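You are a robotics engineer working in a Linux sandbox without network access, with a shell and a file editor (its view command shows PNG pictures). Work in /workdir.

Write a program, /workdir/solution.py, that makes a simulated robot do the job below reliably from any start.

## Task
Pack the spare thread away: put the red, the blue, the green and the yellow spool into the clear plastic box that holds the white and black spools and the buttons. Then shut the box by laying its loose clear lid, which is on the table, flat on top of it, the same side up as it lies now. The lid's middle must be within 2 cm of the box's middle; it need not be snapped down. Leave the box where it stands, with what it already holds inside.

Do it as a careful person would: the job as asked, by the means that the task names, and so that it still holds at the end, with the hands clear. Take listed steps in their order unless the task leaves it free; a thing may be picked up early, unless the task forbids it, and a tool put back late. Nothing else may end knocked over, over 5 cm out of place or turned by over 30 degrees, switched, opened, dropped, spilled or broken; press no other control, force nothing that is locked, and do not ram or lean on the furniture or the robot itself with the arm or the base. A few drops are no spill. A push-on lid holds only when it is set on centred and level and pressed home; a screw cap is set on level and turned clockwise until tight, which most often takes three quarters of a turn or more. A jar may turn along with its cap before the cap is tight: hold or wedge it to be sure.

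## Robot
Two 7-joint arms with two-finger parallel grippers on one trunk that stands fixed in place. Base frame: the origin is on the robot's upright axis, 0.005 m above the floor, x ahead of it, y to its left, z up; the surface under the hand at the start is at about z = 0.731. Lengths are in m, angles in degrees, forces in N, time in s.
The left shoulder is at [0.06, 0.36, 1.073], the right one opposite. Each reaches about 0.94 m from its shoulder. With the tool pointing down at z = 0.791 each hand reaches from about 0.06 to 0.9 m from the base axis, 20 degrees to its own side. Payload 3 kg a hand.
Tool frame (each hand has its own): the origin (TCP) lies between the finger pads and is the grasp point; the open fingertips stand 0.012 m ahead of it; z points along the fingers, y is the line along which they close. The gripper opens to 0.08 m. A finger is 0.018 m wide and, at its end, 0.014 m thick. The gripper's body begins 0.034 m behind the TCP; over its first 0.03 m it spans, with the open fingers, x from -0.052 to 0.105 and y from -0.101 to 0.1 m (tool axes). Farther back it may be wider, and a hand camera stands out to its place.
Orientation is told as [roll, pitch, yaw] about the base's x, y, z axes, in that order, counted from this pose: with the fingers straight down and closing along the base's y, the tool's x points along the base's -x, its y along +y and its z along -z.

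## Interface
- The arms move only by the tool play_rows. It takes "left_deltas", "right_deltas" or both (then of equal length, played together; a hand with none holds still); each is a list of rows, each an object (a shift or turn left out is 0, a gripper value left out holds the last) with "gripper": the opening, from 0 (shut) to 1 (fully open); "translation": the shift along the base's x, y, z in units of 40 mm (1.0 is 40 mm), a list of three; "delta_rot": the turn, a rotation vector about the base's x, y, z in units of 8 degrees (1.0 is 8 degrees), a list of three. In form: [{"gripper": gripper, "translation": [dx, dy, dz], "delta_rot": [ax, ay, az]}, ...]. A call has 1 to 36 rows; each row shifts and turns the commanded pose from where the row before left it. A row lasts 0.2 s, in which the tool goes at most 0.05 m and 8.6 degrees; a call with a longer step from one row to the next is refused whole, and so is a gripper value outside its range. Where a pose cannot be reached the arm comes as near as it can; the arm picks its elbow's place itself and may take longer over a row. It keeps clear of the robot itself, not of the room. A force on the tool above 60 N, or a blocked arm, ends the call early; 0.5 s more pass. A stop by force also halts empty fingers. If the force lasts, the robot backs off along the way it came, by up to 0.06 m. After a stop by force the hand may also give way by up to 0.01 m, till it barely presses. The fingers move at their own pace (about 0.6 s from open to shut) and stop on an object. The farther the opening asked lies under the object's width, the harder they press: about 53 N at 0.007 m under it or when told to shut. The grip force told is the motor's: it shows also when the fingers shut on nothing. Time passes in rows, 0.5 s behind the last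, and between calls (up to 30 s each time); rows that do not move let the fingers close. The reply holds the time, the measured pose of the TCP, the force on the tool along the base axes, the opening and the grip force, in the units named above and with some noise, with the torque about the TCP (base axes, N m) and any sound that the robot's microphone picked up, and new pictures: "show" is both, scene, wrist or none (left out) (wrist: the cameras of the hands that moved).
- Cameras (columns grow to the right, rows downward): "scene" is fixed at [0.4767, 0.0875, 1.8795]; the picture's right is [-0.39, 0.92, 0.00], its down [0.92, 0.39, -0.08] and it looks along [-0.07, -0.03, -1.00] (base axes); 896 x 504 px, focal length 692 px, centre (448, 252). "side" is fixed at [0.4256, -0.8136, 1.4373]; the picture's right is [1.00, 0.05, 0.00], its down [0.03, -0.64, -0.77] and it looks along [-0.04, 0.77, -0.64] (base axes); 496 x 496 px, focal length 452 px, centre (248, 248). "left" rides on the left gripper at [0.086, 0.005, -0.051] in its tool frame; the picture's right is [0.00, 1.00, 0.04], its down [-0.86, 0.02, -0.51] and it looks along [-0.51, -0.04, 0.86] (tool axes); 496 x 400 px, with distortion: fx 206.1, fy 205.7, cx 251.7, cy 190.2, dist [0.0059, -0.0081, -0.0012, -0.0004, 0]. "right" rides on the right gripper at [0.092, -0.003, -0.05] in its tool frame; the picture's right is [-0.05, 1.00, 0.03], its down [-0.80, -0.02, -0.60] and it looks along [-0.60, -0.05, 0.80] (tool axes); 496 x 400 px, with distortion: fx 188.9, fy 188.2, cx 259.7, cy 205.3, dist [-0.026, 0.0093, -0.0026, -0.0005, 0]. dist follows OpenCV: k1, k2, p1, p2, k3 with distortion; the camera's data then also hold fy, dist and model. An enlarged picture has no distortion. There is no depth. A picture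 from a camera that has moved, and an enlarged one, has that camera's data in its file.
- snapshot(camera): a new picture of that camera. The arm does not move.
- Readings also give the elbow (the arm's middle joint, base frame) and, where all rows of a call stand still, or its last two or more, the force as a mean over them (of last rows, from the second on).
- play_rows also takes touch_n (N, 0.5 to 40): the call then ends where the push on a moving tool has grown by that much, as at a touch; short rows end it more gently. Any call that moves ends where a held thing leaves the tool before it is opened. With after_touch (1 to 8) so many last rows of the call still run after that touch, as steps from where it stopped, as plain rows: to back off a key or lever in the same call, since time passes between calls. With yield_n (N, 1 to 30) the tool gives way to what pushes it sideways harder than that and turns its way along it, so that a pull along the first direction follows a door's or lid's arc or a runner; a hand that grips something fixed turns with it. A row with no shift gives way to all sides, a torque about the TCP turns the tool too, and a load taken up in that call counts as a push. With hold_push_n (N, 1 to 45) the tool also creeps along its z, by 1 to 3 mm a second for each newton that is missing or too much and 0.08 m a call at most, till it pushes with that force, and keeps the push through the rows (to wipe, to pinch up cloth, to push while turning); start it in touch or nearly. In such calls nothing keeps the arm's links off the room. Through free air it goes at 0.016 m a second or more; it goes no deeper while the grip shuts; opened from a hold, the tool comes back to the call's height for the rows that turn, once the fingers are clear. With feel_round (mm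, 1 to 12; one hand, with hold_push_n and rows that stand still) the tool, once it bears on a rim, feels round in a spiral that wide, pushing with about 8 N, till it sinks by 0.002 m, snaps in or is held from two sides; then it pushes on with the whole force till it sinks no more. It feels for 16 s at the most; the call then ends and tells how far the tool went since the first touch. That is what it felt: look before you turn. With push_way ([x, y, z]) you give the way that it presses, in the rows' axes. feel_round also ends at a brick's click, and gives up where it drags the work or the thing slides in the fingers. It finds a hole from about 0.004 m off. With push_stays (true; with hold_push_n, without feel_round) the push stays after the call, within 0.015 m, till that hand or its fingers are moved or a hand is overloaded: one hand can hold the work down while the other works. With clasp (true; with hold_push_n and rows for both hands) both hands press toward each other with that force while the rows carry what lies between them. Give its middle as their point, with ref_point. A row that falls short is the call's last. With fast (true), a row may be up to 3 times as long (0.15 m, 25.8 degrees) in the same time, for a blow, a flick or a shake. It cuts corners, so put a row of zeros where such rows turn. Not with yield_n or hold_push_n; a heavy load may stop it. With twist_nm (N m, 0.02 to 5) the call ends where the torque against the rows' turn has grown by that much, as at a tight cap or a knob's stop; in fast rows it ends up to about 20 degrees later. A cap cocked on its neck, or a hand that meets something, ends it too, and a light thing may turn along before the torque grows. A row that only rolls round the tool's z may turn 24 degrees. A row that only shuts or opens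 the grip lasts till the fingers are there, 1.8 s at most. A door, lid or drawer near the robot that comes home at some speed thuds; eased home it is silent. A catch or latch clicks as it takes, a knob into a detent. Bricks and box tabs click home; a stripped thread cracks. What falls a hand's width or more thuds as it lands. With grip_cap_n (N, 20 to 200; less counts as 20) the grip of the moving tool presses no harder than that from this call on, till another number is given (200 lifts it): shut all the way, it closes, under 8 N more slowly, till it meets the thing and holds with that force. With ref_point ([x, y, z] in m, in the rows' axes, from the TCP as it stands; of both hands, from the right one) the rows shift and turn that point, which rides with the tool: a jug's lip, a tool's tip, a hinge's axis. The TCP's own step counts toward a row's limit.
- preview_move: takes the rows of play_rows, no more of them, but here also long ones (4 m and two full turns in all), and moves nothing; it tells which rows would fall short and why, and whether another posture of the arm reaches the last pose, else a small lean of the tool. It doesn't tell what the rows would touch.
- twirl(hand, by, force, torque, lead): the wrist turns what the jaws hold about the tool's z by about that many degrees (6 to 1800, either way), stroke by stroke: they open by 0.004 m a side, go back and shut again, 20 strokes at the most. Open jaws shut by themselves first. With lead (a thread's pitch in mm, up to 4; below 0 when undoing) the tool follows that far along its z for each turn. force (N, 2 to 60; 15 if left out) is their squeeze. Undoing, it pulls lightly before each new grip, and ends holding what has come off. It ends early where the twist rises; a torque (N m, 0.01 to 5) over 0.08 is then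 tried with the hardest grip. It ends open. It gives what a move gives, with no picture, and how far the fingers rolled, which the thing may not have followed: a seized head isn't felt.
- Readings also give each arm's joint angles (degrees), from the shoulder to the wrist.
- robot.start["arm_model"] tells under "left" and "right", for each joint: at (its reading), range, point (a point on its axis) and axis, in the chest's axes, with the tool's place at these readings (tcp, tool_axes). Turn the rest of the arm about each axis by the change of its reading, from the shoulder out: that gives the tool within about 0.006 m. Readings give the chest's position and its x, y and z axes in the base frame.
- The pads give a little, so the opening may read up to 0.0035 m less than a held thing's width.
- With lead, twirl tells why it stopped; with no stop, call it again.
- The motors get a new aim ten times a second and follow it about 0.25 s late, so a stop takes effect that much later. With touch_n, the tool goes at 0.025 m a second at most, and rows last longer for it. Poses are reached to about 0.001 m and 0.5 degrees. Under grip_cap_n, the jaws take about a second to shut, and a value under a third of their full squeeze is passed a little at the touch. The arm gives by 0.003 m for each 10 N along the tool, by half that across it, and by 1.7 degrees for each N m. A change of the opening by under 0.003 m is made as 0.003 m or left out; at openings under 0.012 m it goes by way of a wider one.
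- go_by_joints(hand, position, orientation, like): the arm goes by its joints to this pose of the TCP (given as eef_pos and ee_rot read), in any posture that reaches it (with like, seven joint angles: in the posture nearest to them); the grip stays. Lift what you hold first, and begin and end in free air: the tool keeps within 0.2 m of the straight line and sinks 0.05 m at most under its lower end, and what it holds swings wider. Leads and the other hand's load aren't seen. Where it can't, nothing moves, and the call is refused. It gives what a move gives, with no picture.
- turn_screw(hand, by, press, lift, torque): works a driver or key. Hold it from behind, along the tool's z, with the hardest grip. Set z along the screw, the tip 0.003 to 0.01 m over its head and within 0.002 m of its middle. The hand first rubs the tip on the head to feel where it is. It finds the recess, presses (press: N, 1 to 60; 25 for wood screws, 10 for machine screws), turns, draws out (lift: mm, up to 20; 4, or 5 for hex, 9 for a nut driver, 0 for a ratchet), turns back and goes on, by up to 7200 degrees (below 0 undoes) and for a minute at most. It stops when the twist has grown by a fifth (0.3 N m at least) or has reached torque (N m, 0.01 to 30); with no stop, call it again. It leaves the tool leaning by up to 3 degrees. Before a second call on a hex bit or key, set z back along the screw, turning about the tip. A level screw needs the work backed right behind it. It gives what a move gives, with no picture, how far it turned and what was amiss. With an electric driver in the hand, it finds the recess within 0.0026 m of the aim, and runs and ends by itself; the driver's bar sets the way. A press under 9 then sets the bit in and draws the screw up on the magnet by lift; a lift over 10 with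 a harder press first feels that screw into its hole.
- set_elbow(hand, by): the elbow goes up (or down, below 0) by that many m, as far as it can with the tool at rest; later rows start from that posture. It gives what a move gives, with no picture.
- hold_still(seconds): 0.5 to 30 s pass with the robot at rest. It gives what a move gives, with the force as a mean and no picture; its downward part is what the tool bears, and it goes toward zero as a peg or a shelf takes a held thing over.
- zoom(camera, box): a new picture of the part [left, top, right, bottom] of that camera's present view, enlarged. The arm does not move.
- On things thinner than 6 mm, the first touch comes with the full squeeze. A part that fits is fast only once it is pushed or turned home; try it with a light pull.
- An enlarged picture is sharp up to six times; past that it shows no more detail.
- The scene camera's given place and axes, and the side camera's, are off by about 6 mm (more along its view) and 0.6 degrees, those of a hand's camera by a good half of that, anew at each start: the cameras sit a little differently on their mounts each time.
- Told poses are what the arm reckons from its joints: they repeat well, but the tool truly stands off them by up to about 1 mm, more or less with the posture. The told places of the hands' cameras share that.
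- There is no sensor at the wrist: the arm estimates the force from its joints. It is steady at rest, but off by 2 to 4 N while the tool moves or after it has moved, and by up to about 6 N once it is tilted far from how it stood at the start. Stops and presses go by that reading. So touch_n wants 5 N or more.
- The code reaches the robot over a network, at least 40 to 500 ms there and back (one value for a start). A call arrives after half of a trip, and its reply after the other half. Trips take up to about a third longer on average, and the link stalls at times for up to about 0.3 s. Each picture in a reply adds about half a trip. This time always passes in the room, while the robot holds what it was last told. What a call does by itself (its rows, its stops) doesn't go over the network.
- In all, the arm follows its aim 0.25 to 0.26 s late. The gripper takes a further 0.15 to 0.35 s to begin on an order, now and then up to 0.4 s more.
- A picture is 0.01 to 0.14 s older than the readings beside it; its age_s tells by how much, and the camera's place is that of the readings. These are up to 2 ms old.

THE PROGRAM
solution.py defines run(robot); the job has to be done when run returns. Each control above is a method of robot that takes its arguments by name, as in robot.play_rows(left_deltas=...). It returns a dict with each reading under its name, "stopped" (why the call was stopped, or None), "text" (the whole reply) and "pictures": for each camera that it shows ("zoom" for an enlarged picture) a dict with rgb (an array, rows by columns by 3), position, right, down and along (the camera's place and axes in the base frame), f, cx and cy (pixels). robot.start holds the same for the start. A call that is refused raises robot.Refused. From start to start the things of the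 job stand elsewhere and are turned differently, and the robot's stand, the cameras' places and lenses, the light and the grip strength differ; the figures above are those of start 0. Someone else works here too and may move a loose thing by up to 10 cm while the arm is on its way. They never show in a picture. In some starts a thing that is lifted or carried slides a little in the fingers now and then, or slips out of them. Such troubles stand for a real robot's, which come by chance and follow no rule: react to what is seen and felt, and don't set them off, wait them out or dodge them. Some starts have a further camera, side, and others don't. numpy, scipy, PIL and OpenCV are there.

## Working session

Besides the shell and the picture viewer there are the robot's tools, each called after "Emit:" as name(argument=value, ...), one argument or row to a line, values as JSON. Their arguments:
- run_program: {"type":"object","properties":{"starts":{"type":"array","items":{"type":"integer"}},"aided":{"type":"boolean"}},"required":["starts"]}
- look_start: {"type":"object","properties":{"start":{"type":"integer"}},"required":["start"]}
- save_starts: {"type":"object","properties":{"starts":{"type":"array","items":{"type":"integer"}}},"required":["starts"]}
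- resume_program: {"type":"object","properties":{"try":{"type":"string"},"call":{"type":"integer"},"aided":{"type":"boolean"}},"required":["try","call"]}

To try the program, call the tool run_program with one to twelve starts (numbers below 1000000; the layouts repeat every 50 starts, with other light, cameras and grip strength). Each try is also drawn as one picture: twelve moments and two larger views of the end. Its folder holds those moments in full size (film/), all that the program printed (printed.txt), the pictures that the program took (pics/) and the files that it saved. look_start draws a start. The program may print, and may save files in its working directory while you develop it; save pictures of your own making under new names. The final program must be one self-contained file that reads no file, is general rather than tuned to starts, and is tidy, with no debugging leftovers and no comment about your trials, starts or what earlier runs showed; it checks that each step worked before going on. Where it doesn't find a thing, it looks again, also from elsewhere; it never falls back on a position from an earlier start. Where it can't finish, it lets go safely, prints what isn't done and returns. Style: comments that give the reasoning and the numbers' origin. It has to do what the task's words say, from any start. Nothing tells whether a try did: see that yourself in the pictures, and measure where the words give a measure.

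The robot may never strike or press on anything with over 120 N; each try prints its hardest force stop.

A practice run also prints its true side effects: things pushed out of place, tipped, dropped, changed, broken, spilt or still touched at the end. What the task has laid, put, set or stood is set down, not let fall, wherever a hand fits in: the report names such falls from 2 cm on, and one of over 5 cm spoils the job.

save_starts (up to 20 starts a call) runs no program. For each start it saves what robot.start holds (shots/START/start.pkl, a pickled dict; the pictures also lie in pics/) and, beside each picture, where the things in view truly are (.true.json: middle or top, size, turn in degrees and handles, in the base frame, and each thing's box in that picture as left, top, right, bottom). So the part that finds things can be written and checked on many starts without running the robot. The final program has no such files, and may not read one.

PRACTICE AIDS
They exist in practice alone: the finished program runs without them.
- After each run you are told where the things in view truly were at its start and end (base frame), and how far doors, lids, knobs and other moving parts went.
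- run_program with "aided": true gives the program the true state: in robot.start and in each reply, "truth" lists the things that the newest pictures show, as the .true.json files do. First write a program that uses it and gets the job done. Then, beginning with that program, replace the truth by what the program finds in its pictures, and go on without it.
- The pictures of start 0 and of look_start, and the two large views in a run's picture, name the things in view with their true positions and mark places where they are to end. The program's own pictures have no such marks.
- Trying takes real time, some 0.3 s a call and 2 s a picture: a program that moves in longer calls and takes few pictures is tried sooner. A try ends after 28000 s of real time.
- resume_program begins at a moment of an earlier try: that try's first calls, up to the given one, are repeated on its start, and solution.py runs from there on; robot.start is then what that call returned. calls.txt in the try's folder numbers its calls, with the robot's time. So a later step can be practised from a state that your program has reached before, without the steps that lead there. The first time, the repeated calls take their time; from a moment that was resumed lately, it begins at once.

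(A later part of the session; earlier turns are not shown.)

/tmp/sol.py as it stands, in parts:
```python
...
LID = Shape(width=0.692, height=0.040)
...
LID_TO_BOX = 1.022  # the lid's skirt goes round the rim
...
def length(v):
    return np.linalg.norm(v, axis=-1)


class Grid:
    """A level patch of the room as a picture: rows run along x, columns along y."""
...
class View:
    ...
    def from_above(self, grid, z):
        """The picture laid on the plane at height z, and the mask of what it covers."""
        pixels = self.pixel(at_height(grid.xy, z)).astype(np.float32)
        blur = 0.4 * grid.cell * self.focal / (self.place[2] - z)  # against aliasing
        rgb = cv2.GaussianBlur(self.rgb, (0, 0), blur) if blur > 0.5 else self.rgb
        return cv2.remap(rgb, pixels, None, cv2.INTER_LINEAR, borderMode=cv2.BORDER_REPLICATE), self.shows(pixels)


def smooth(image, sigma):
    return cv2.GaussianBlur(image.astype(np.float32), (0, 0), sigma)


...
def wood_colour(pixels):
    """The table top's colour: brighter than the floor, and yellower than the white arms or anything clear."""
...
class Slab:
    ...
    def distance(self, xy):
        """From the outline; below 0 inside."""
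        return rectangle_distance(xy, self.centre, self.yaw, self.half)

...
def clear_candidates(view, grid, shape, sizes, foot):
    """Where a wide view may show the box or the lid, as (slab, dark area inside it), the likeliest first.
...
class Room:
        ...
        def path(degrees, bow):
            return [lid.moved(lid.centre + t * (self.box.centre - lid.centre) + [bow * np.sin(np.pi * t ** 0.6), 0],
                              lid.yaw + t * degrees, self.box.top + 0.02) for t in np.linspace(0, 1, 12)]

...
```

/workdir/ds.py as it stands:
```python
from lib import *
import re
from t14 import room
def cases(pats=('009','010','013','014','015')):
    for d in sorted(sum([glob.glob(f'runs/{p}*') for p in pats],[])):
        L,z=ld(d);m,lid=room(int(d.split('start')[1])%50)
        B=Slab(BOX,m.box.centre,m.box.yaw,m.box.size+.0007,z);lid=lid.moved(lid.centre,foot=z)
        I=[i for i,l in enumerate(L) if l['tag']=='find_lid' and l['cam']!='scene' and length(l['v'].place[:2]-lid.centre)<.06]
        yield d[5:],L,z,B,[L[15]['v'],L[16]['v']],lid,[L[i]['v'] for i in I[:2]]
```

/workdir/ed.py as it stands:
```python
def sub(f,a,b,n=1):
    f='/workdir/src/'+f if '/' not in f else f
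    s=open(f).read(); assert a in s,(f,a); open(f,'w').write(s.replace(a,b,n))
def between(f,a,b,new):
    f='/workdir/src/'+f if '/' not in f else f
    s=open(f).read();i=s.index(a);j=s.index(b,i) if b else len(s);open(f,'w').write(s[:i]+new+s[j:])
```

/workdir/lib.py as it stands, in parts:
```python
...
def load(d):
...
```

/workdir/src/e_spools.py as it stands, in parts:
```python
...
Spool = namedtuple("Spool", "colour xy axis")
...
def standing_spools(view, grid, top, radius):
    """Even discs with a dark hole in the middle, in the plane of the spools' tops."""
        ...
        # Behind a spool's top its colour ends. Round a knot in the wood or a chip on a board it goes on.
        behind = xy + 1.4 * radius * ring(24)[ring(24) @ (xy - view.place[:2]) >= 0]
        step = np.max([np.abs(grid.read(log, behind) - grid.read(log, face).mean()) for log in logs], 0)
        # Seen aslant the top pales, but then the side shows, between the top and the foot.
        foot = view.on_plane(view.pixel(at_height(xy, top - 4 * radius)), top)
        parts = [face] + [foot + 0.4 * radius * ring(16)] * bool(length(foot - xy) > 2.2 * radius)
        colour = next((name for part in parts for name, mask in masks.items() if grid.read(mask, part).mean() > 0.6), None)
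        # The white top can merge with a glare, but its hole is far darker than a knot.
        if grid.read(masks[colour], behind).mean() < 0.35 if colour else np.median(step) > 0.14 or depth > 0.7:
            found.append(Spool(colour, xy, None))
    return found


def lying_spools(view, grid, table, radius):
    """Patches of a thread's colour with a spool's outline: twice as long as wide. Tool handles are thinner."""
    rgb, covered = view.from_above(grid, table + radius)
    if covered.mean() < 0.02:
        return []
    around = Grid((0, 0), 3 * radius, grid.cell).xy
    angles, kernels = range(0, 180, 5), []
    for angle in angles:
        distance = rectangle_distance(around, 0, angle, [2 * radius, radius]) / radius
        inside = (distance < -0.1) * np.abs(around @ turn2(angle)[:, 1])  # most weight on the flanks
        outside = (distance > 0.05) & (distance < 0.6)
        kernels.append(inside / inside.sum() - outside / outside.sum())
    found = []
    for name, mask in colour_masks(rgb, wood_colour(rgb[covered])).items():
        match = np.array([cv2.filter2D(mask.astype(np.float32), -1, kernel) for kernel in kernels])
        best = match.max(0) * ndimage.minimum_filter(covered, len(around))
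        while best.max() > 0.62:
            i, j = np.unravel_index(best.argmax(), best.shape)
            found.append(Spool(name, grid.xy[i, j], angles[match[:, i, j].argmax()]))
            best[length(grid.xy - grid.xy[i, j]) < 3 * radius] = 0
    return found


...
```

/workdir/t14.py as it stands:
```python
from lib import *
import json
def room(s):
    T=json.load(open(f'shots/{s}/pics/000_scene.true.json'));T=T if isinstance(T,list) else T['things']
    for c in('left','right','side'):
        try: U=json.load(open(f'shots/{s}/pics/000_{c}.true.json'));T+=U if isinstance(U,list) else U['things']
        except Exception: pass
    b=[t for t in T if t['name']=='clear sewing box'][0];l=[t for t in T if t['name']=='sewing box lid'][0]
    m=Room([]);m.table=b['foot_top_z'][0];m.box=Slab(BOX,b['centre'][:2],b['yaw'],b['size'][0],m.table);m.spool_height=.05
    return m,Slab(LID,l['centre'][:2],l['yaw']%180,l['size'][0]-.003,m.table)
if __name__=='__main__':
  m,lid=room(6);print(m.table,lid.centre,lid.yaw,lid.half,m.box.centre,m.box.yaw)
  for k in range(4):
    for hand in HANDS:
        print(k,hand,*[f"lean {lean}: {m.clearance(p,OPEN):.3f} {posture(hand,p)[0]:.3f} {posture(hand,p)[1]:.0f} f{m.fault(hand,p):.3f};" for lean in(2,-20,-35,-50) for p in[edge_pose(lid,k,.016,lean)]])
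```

View /workdir/pics/v.png

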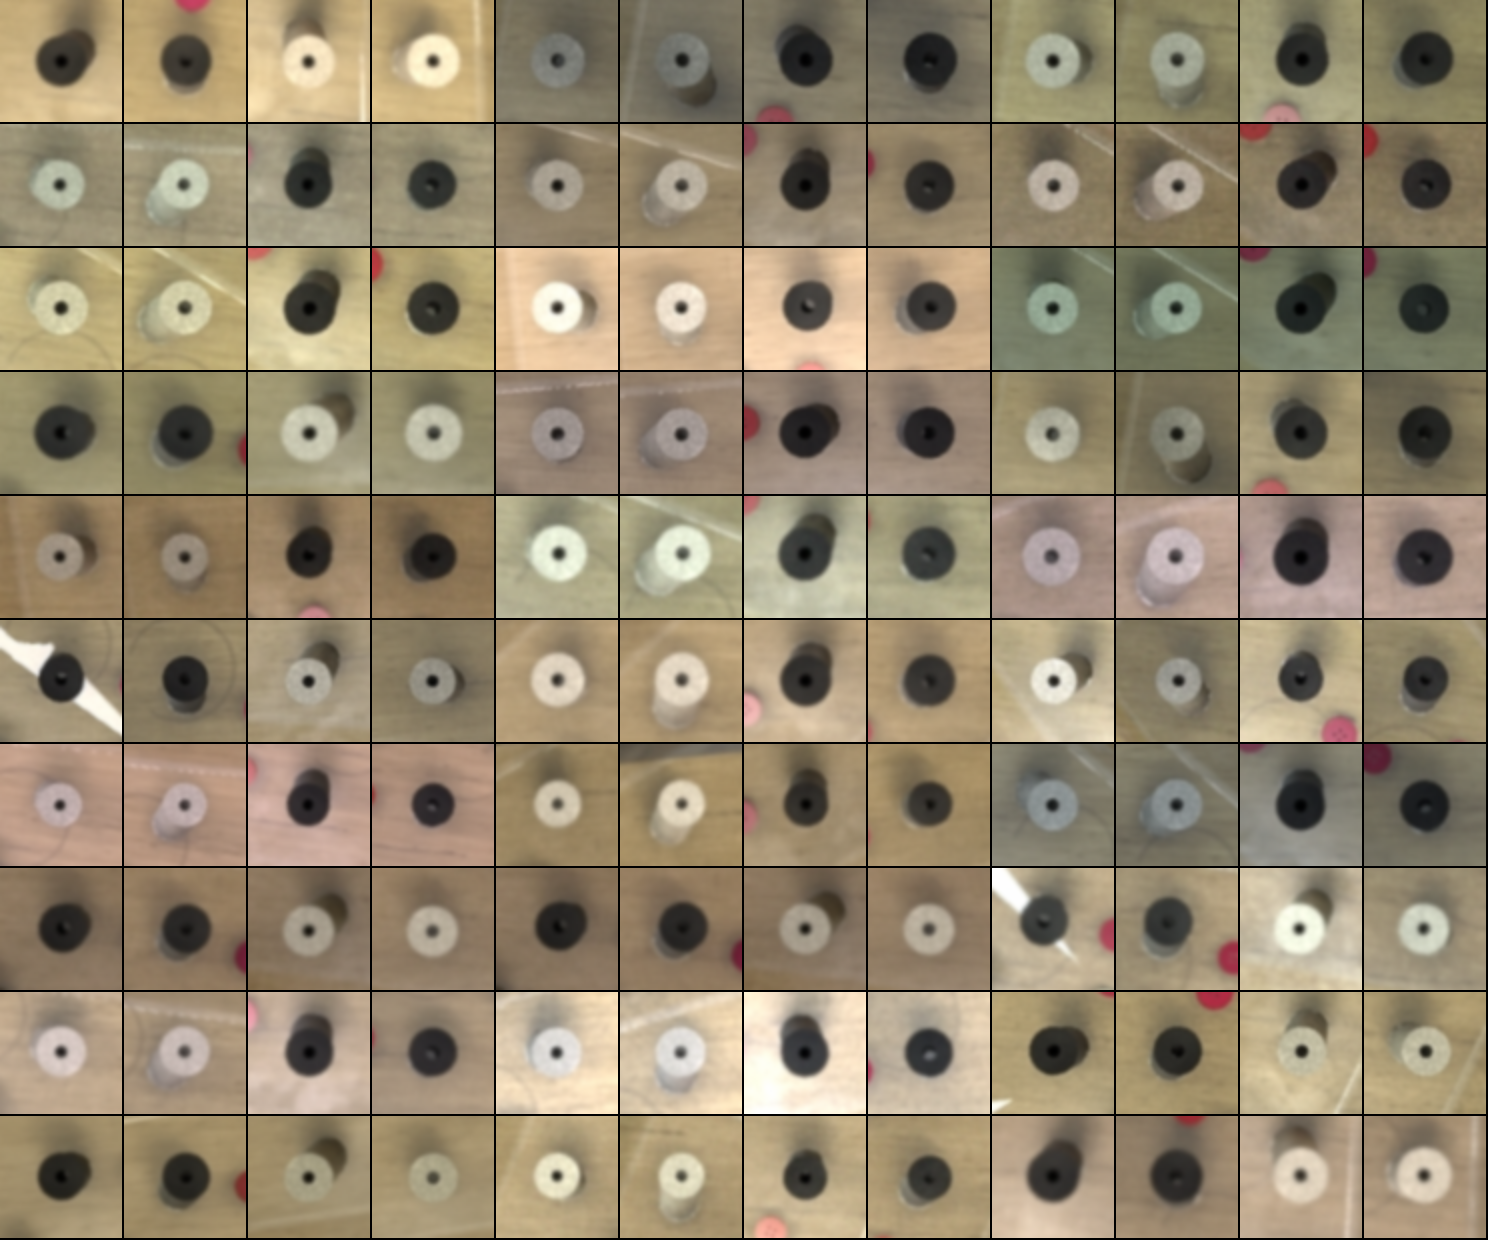

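```bash
cd /workdir && rm -rf src_bak2 && cp -r src src_bak2 && cat > /tmp/e.py <<'E'
import sys;sys.path.insert(0,'/workdir')
from ed import *
sub('e_spools.py','depth > 0.7:','depth > 0.5:')
sub('e_spools.py','''def lying_spools(''','''def dark_spools(views, grid, top, radius):
    """Looking straight through the black spool's hole, a camera sees no dark spot in it. But its top is a dark disc
    on which the views agree, unlike the black button, which is smaller and lies lower."""
    dark = True
    for view in views:
        rgb, covered = view.from_above(grid, top)
        dark = dark & covered & (smooth(rgb, 1.5).mean(-1) < 0.55 * wood_colour(rgb[covered]).mean())
    depth = ndimage.distance_transform_edt(ndimage.binary_closing(dark, iterations=2)) * grid.cell
    cores, count = ndimage.label(depth > 0.75 * radius)
    return [Spool(None, grid.xy[cores == k + 1].mean(0), None) for k in range(count)]


def lying_spools(''')
E
python /tmp/e.py; cat > t24.py <<'E'
from lib import *
from t14 import room
out=pickle.load(open('/tmp/boxviews.pkl','rb'))
for d,z,h,S,V,W in out:
    r='';m,lid=room(int(d.split('start')[1])%50);B=m.box
    for v in V: v.rgb=v.rgb.astype(np.float32)
    for k in range(0,len(V),2):
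        g=Grid(B.centre,.16,.001)
        D=[s for s in dark_spools(V[k:k+2],g,z+.004+h,h/4) if B.distance(s.xy)<-.01]
        A=[s for v in V[k:k+2] for s in standing_spools(v,g,z+.004+h,h/4) if B.distance(s.xy)<-.01]
        r+=' '.join('%.0f'%(1000*length(S-s.xy).min()) if length(S-s.xy).min()<.01 else str(min(A,key=lambda a:length(a.xy-s.xy)).colour)[0] for s in D)+' '+'F'*sum(a.colour is None and length(S-a.xy).min()>.006 for a in A)+' | '
    print(d[9:],r)
E
python t24.py
```

```text
start2 1  | 1  | 1  | 1  | g 1  | 
start23 1  | b 1  | b 1  | b r 1  | b r 1 g  | 
start3 2  | 1  | 1  | g 1  | g 1  | 
start4 1  | 1  | 1  | 1  | 1  | 
start5 0  | 0  | g 0  | g 0  | g 0  | 
start6 1  | 1  | 1  | 1  | 1  | 
start10 1  | 1 b  | g 0 b  | g r 1 b  | g r 1 b  | 
start11 2  | 2  | 2  | 1 g  | 1 g  | 
start56 0  | 0  | 1  | 1  | 0  | 
start7 1  | 1  | 1  | 0  | 1  | 
start71 1  | b 1  | b 1  | g b 1  | g b 0 r  | g b 1 r  | 
start73 1  | b 1  | b 1  | b 1  | b 1  | 
start8 1  | 1  | 1  | 1  | 1 g  | 
start9 2  | 2  | 2  | 1  | 1  | 
start12 0  | b 0  | r b 1  | r b 1  | r b 1 g  | 
start13 1  | 0  | 1 g  | 1 g  | 1 g  | 
start14 1  | 1  | 1  | 1  | 1  | 
start15 1  | 2  | 1  | 1  | 1  | 
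start16 1  | 0  | g 0  | 0  | g 1  | 
start17 1  | 1  | 1  | 1  | 1  | 
start19 0  | 0 r  | b 0 r  | b 0 r g  | b 1 r g  | 
start20 1  | 1 g  | 1 g  | 1 g  | 0 g  | 
start20 2  | 2 g  | 2 g  | 1 g  | 1 g  | 
start22 6  | 2  | 2  | 1  | 1  | 
start24 1  | 1  | 1  | 1  | 1 g  | 
start25 1  | b 1  | g b 1  | g b 1  | g b 1  | 
start26 1  | 1 b  | 1 g b  | 1 g r b  | 1 g r b  | 
start27 1  | 0 g  | 0 g b  | 0 g b  | 0 g b  | 
start28 0  | 0  | 0  | 0  | 0  | 
start29 1  | 1  | 1 g  | 1 g  | 1 g  | 
```

```bash
cd /workdir && cat > t25.py <<'E'
from ds import *
for n,L,z,B,V,lid,W in cases(('013','014','015','016')):
    g=Grid([.52,0],(.34,.75),.003)
    S=[l['v'] for l in L if l['tag']=='find_lid' and l['cam']=='scene'][:3]
    r=''
    for v in S:
        D=[(s,d) for s,d in clear_candidates(v,g,LID,[B.size*LID_TO_BOX],z) if B.distance(s.centre)>.04]
        r+=' '.join('(%.2f,%.2f)%d'%(*s.centre,d*1e4) for s,d in D[:3])+' | '
    print(n,lid.centre.round(2),r)
E
python t25.py; grep -n "outlines\|find_lid" runs/016_start27/log.txt | tail -14
```

```text
013_start2 [ 0.35 -0.38] (0.35,-0.38)0 (0.73,0.40)0 (0.20,-0.35)30 | 
013_start23 [ 0.36 -0.37] (0.36,-0.37)0 (0.70,0.40)0 | 
013_start3 [ 0.33 -0.35] (0.33,-0.35)0 (0.66,0.47)3 (0.73,-0.02)3 | (0.33,-0.40)0 (0.69,0.08)3 (0.66,0.47)4 | 
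013_start4 [ 0.35 -0.37] (0.36,-0.37)0 (0.71,-0.11)1 (0.65,0.33)0 | 
013_start5 [ 0.43 -0.26] (0.44,-0.27)0 (0.65,0.47)0 | 
013_start6 [ 0.34 -0.33] (0.34,-0.33)0 (0.66,0.42)0 (0.62,-0.12)6 | (0.34,-0.33)0 (0.66,0.42)0 (0.64,-0.11)10 | (0.34,-0.33)0 (0.66,0.42)0 (0.71,-0.05)5 | 
014_start10 [ 0.36 -0.44] (0.37,-0.44)0 (0.72,0.31)9 (0.75,0.20)45 | 
014_start11 [ 0.5  -0.36] (0.51,-0.36)0 (0.73,-0.09)1 (0.72,0.34)0 | (0.51,-0.40)0 (0.73,-0.09)1 (0.72,0.36)0 | 
014_start56 [ 0.34 -0.33] (0.34,-0.33)0 (0.61,-0.12)5 (0.71,-0.05)6 | (0.37,-0.34)0 (0.70,-0.05)6 (0.61,-0.12)5 | (0.36,-0.46)0 (0.71,-0.05)6 (0.61,-0.12)5 | 
014_start7 [ 0.34 -0.47] (0.35,-0.47)0 (0.62,-0.16)6 | 
014_start71 [ 0.42 -0.39] (0.42,-0.40)0 (0.73,-0.19)3 (0.69,0.33)0 | (0.42,-0.48)0 (0.68,-0.11)0 (0.69,0.33)1 | (0.42,-0.46)0 (0.68,-0.11)0 (0.69,0.33)1 | 
014_start73 [ 0.36 -0.37] (0.36,-0.37)0 (0.67,0.05)11 (0.71,0.41)6 | 
014_start8 [ 0.38 -0.36] (0.39,-0.36)0 (0.26,-0.07)6 (0.25,-0.30)44 | (0.38,-0.43)0 (0.65,0.10)5 (0.25,-0.12)3 | 
014_start9 [ 0.41 -0.39] (0.42,-0.39)0 (0.71,0.39)8 (0.71,-0.07)2 | 
015_start12 [ 0.4 -0.4] (0.40,-0.40)0 (0.66,-0.06)6 (0.65,0.38)19 | 
015_start13 [ 0.43 -0.3 ] (0.43,-0.30)0 (0.63,0.46)4 | 
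015_start14 [ 0.39 -0.4 ] (0.39,-0.40)0 (0.65,0.37)1 (0.65,-0.14)7 | 
015_start15 [ 0.43 -0.33] (0.43,-0.34)0 (0.72,0.05)7 (0.45,-0.63)0 | 
015_start16 [ 0.4  -0.33] (0.40,-0.33)0 (0.68,-0.09)3 (0.69,0.03)2 | 
015_start17 [ 0.47 -0.28] (0.47,-0.28)0 (0.67,0.43)0 (0.76,0.03)2 | (0.49,-0.38)0 (0.67,0.43)0 (0.76,0.03)2 | 
015_start19 [ 0.4  -0.29] (0.40,-0.28)0 (0.48,-0.01)0 (0.71,0.46)3 | 
015_start20 [ 0.44 -0.3 ] (0.44,-0.30)0 (0.73,0.41)3 (0.71,-0.04)4 | (0.44,-0.30)0 (0.73,0.21)6 (0.71,-0.04)4 | (0.73,0.12)7 (0.44,-0.30)0 (0.75,0.01)32 | 
016_start20 [ 0.44 -0.3 ] (0.44,-0.30)0 (0.73,0.41)3 (0.71,-0.04)4 | (0.44,-0.37)0 (0.73,0.41)3 (0.71,-0.04)4 | 
016_start22 [ 0.4  -0.35] (0.41,-0.35)0 (0.71,0.34)0 | 
016_start24 [ 0.46 -0.27] (0.46,-0.28)0 (0.72,0.01)6 (0.74,0.11)3 | 
016_start25 [ 0.47 -0.25] (0.47,-0.25)0 (0.71,0.07)7 (0.74,0.24)6 | 
016_start26 [ 0.42 -0.44] (0.42,-0.44)0 (0.78,0.29)2 | 
016_start27 [ 0.46 -0.26] (0.74,0.46)3 (0.46,-0.26)0 (0.55,-0.58)0 | (0.74,0.46)4 (0.46,-0.29)0 (0.56,-0.58)0 | 
016_start28 [ 0.37 -0.35] (0.37,-0.35)0 (0.72,0.33)8 (0.76,-0.17)12 | 
016_start29 [ 0.36 -0.42] (0.36,-0.41)0 (0.66,-0.01)8 (0.70,0.38)4 | 
28:106|179.4 outlines [0.97, 0.41, 0.38] [0.5542, 0.0242, 99.3689, 0.204]
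38:134|228.8 outlines [0.97, 0.4, 0.38] [0.5543, 0.0242, 99.37, 0.204]
48:162|274.8 outlines [0.97, 0.39, 0.38] [0.5543, 0.0243, 99.3688, 0.204]
50:164|281.0 outlines [0.85, 0.71, 0.67] [0.553, 0.024, 100.0, 0.2098]
51:170|289.2 outlines [0.49, 0.48, 0.3] [0.709, 0.468, 105.0, 0.2158]
52:177|300.3 outlines [0.98, 0.41, 0.33] [0.46, -0.261, 93.5, 0.2068]
53:177|300.3 [43] find_lid [0.4611, -0.261, 92.8806, 0.2101]
57:189|326.5 outlines [0.86, 0.65, 0.64] [0.553, 0.024, 100.0, 0.2098]
58:195|335.1 outlines [0.51, 0.35, 0.31] [0.721, 0.4485, 106.5, 0.2038]
59:202|347.1 outlines [0.99, 0.4, 0.36] [0.4615, -0.2865, 93.5, 0.2068]
60:202|347.1 [48] find_lid [0.4628, -0.2864, 92.9506, 0.21]
62:214|363.7 outlines [0.89, 0.42, 0.29] [0.4628, -0.2864, 92.9506, 0.21]
64:219|368.6 outlines [0.89, 0.42, 0.33] [0.4648, -0.2864, 92.9506, 0.21]
88:254|433.3 outlines [1.0, 0.4, 0.31] [0.5542, 0.0242, 99.3673, 0.2098]
```

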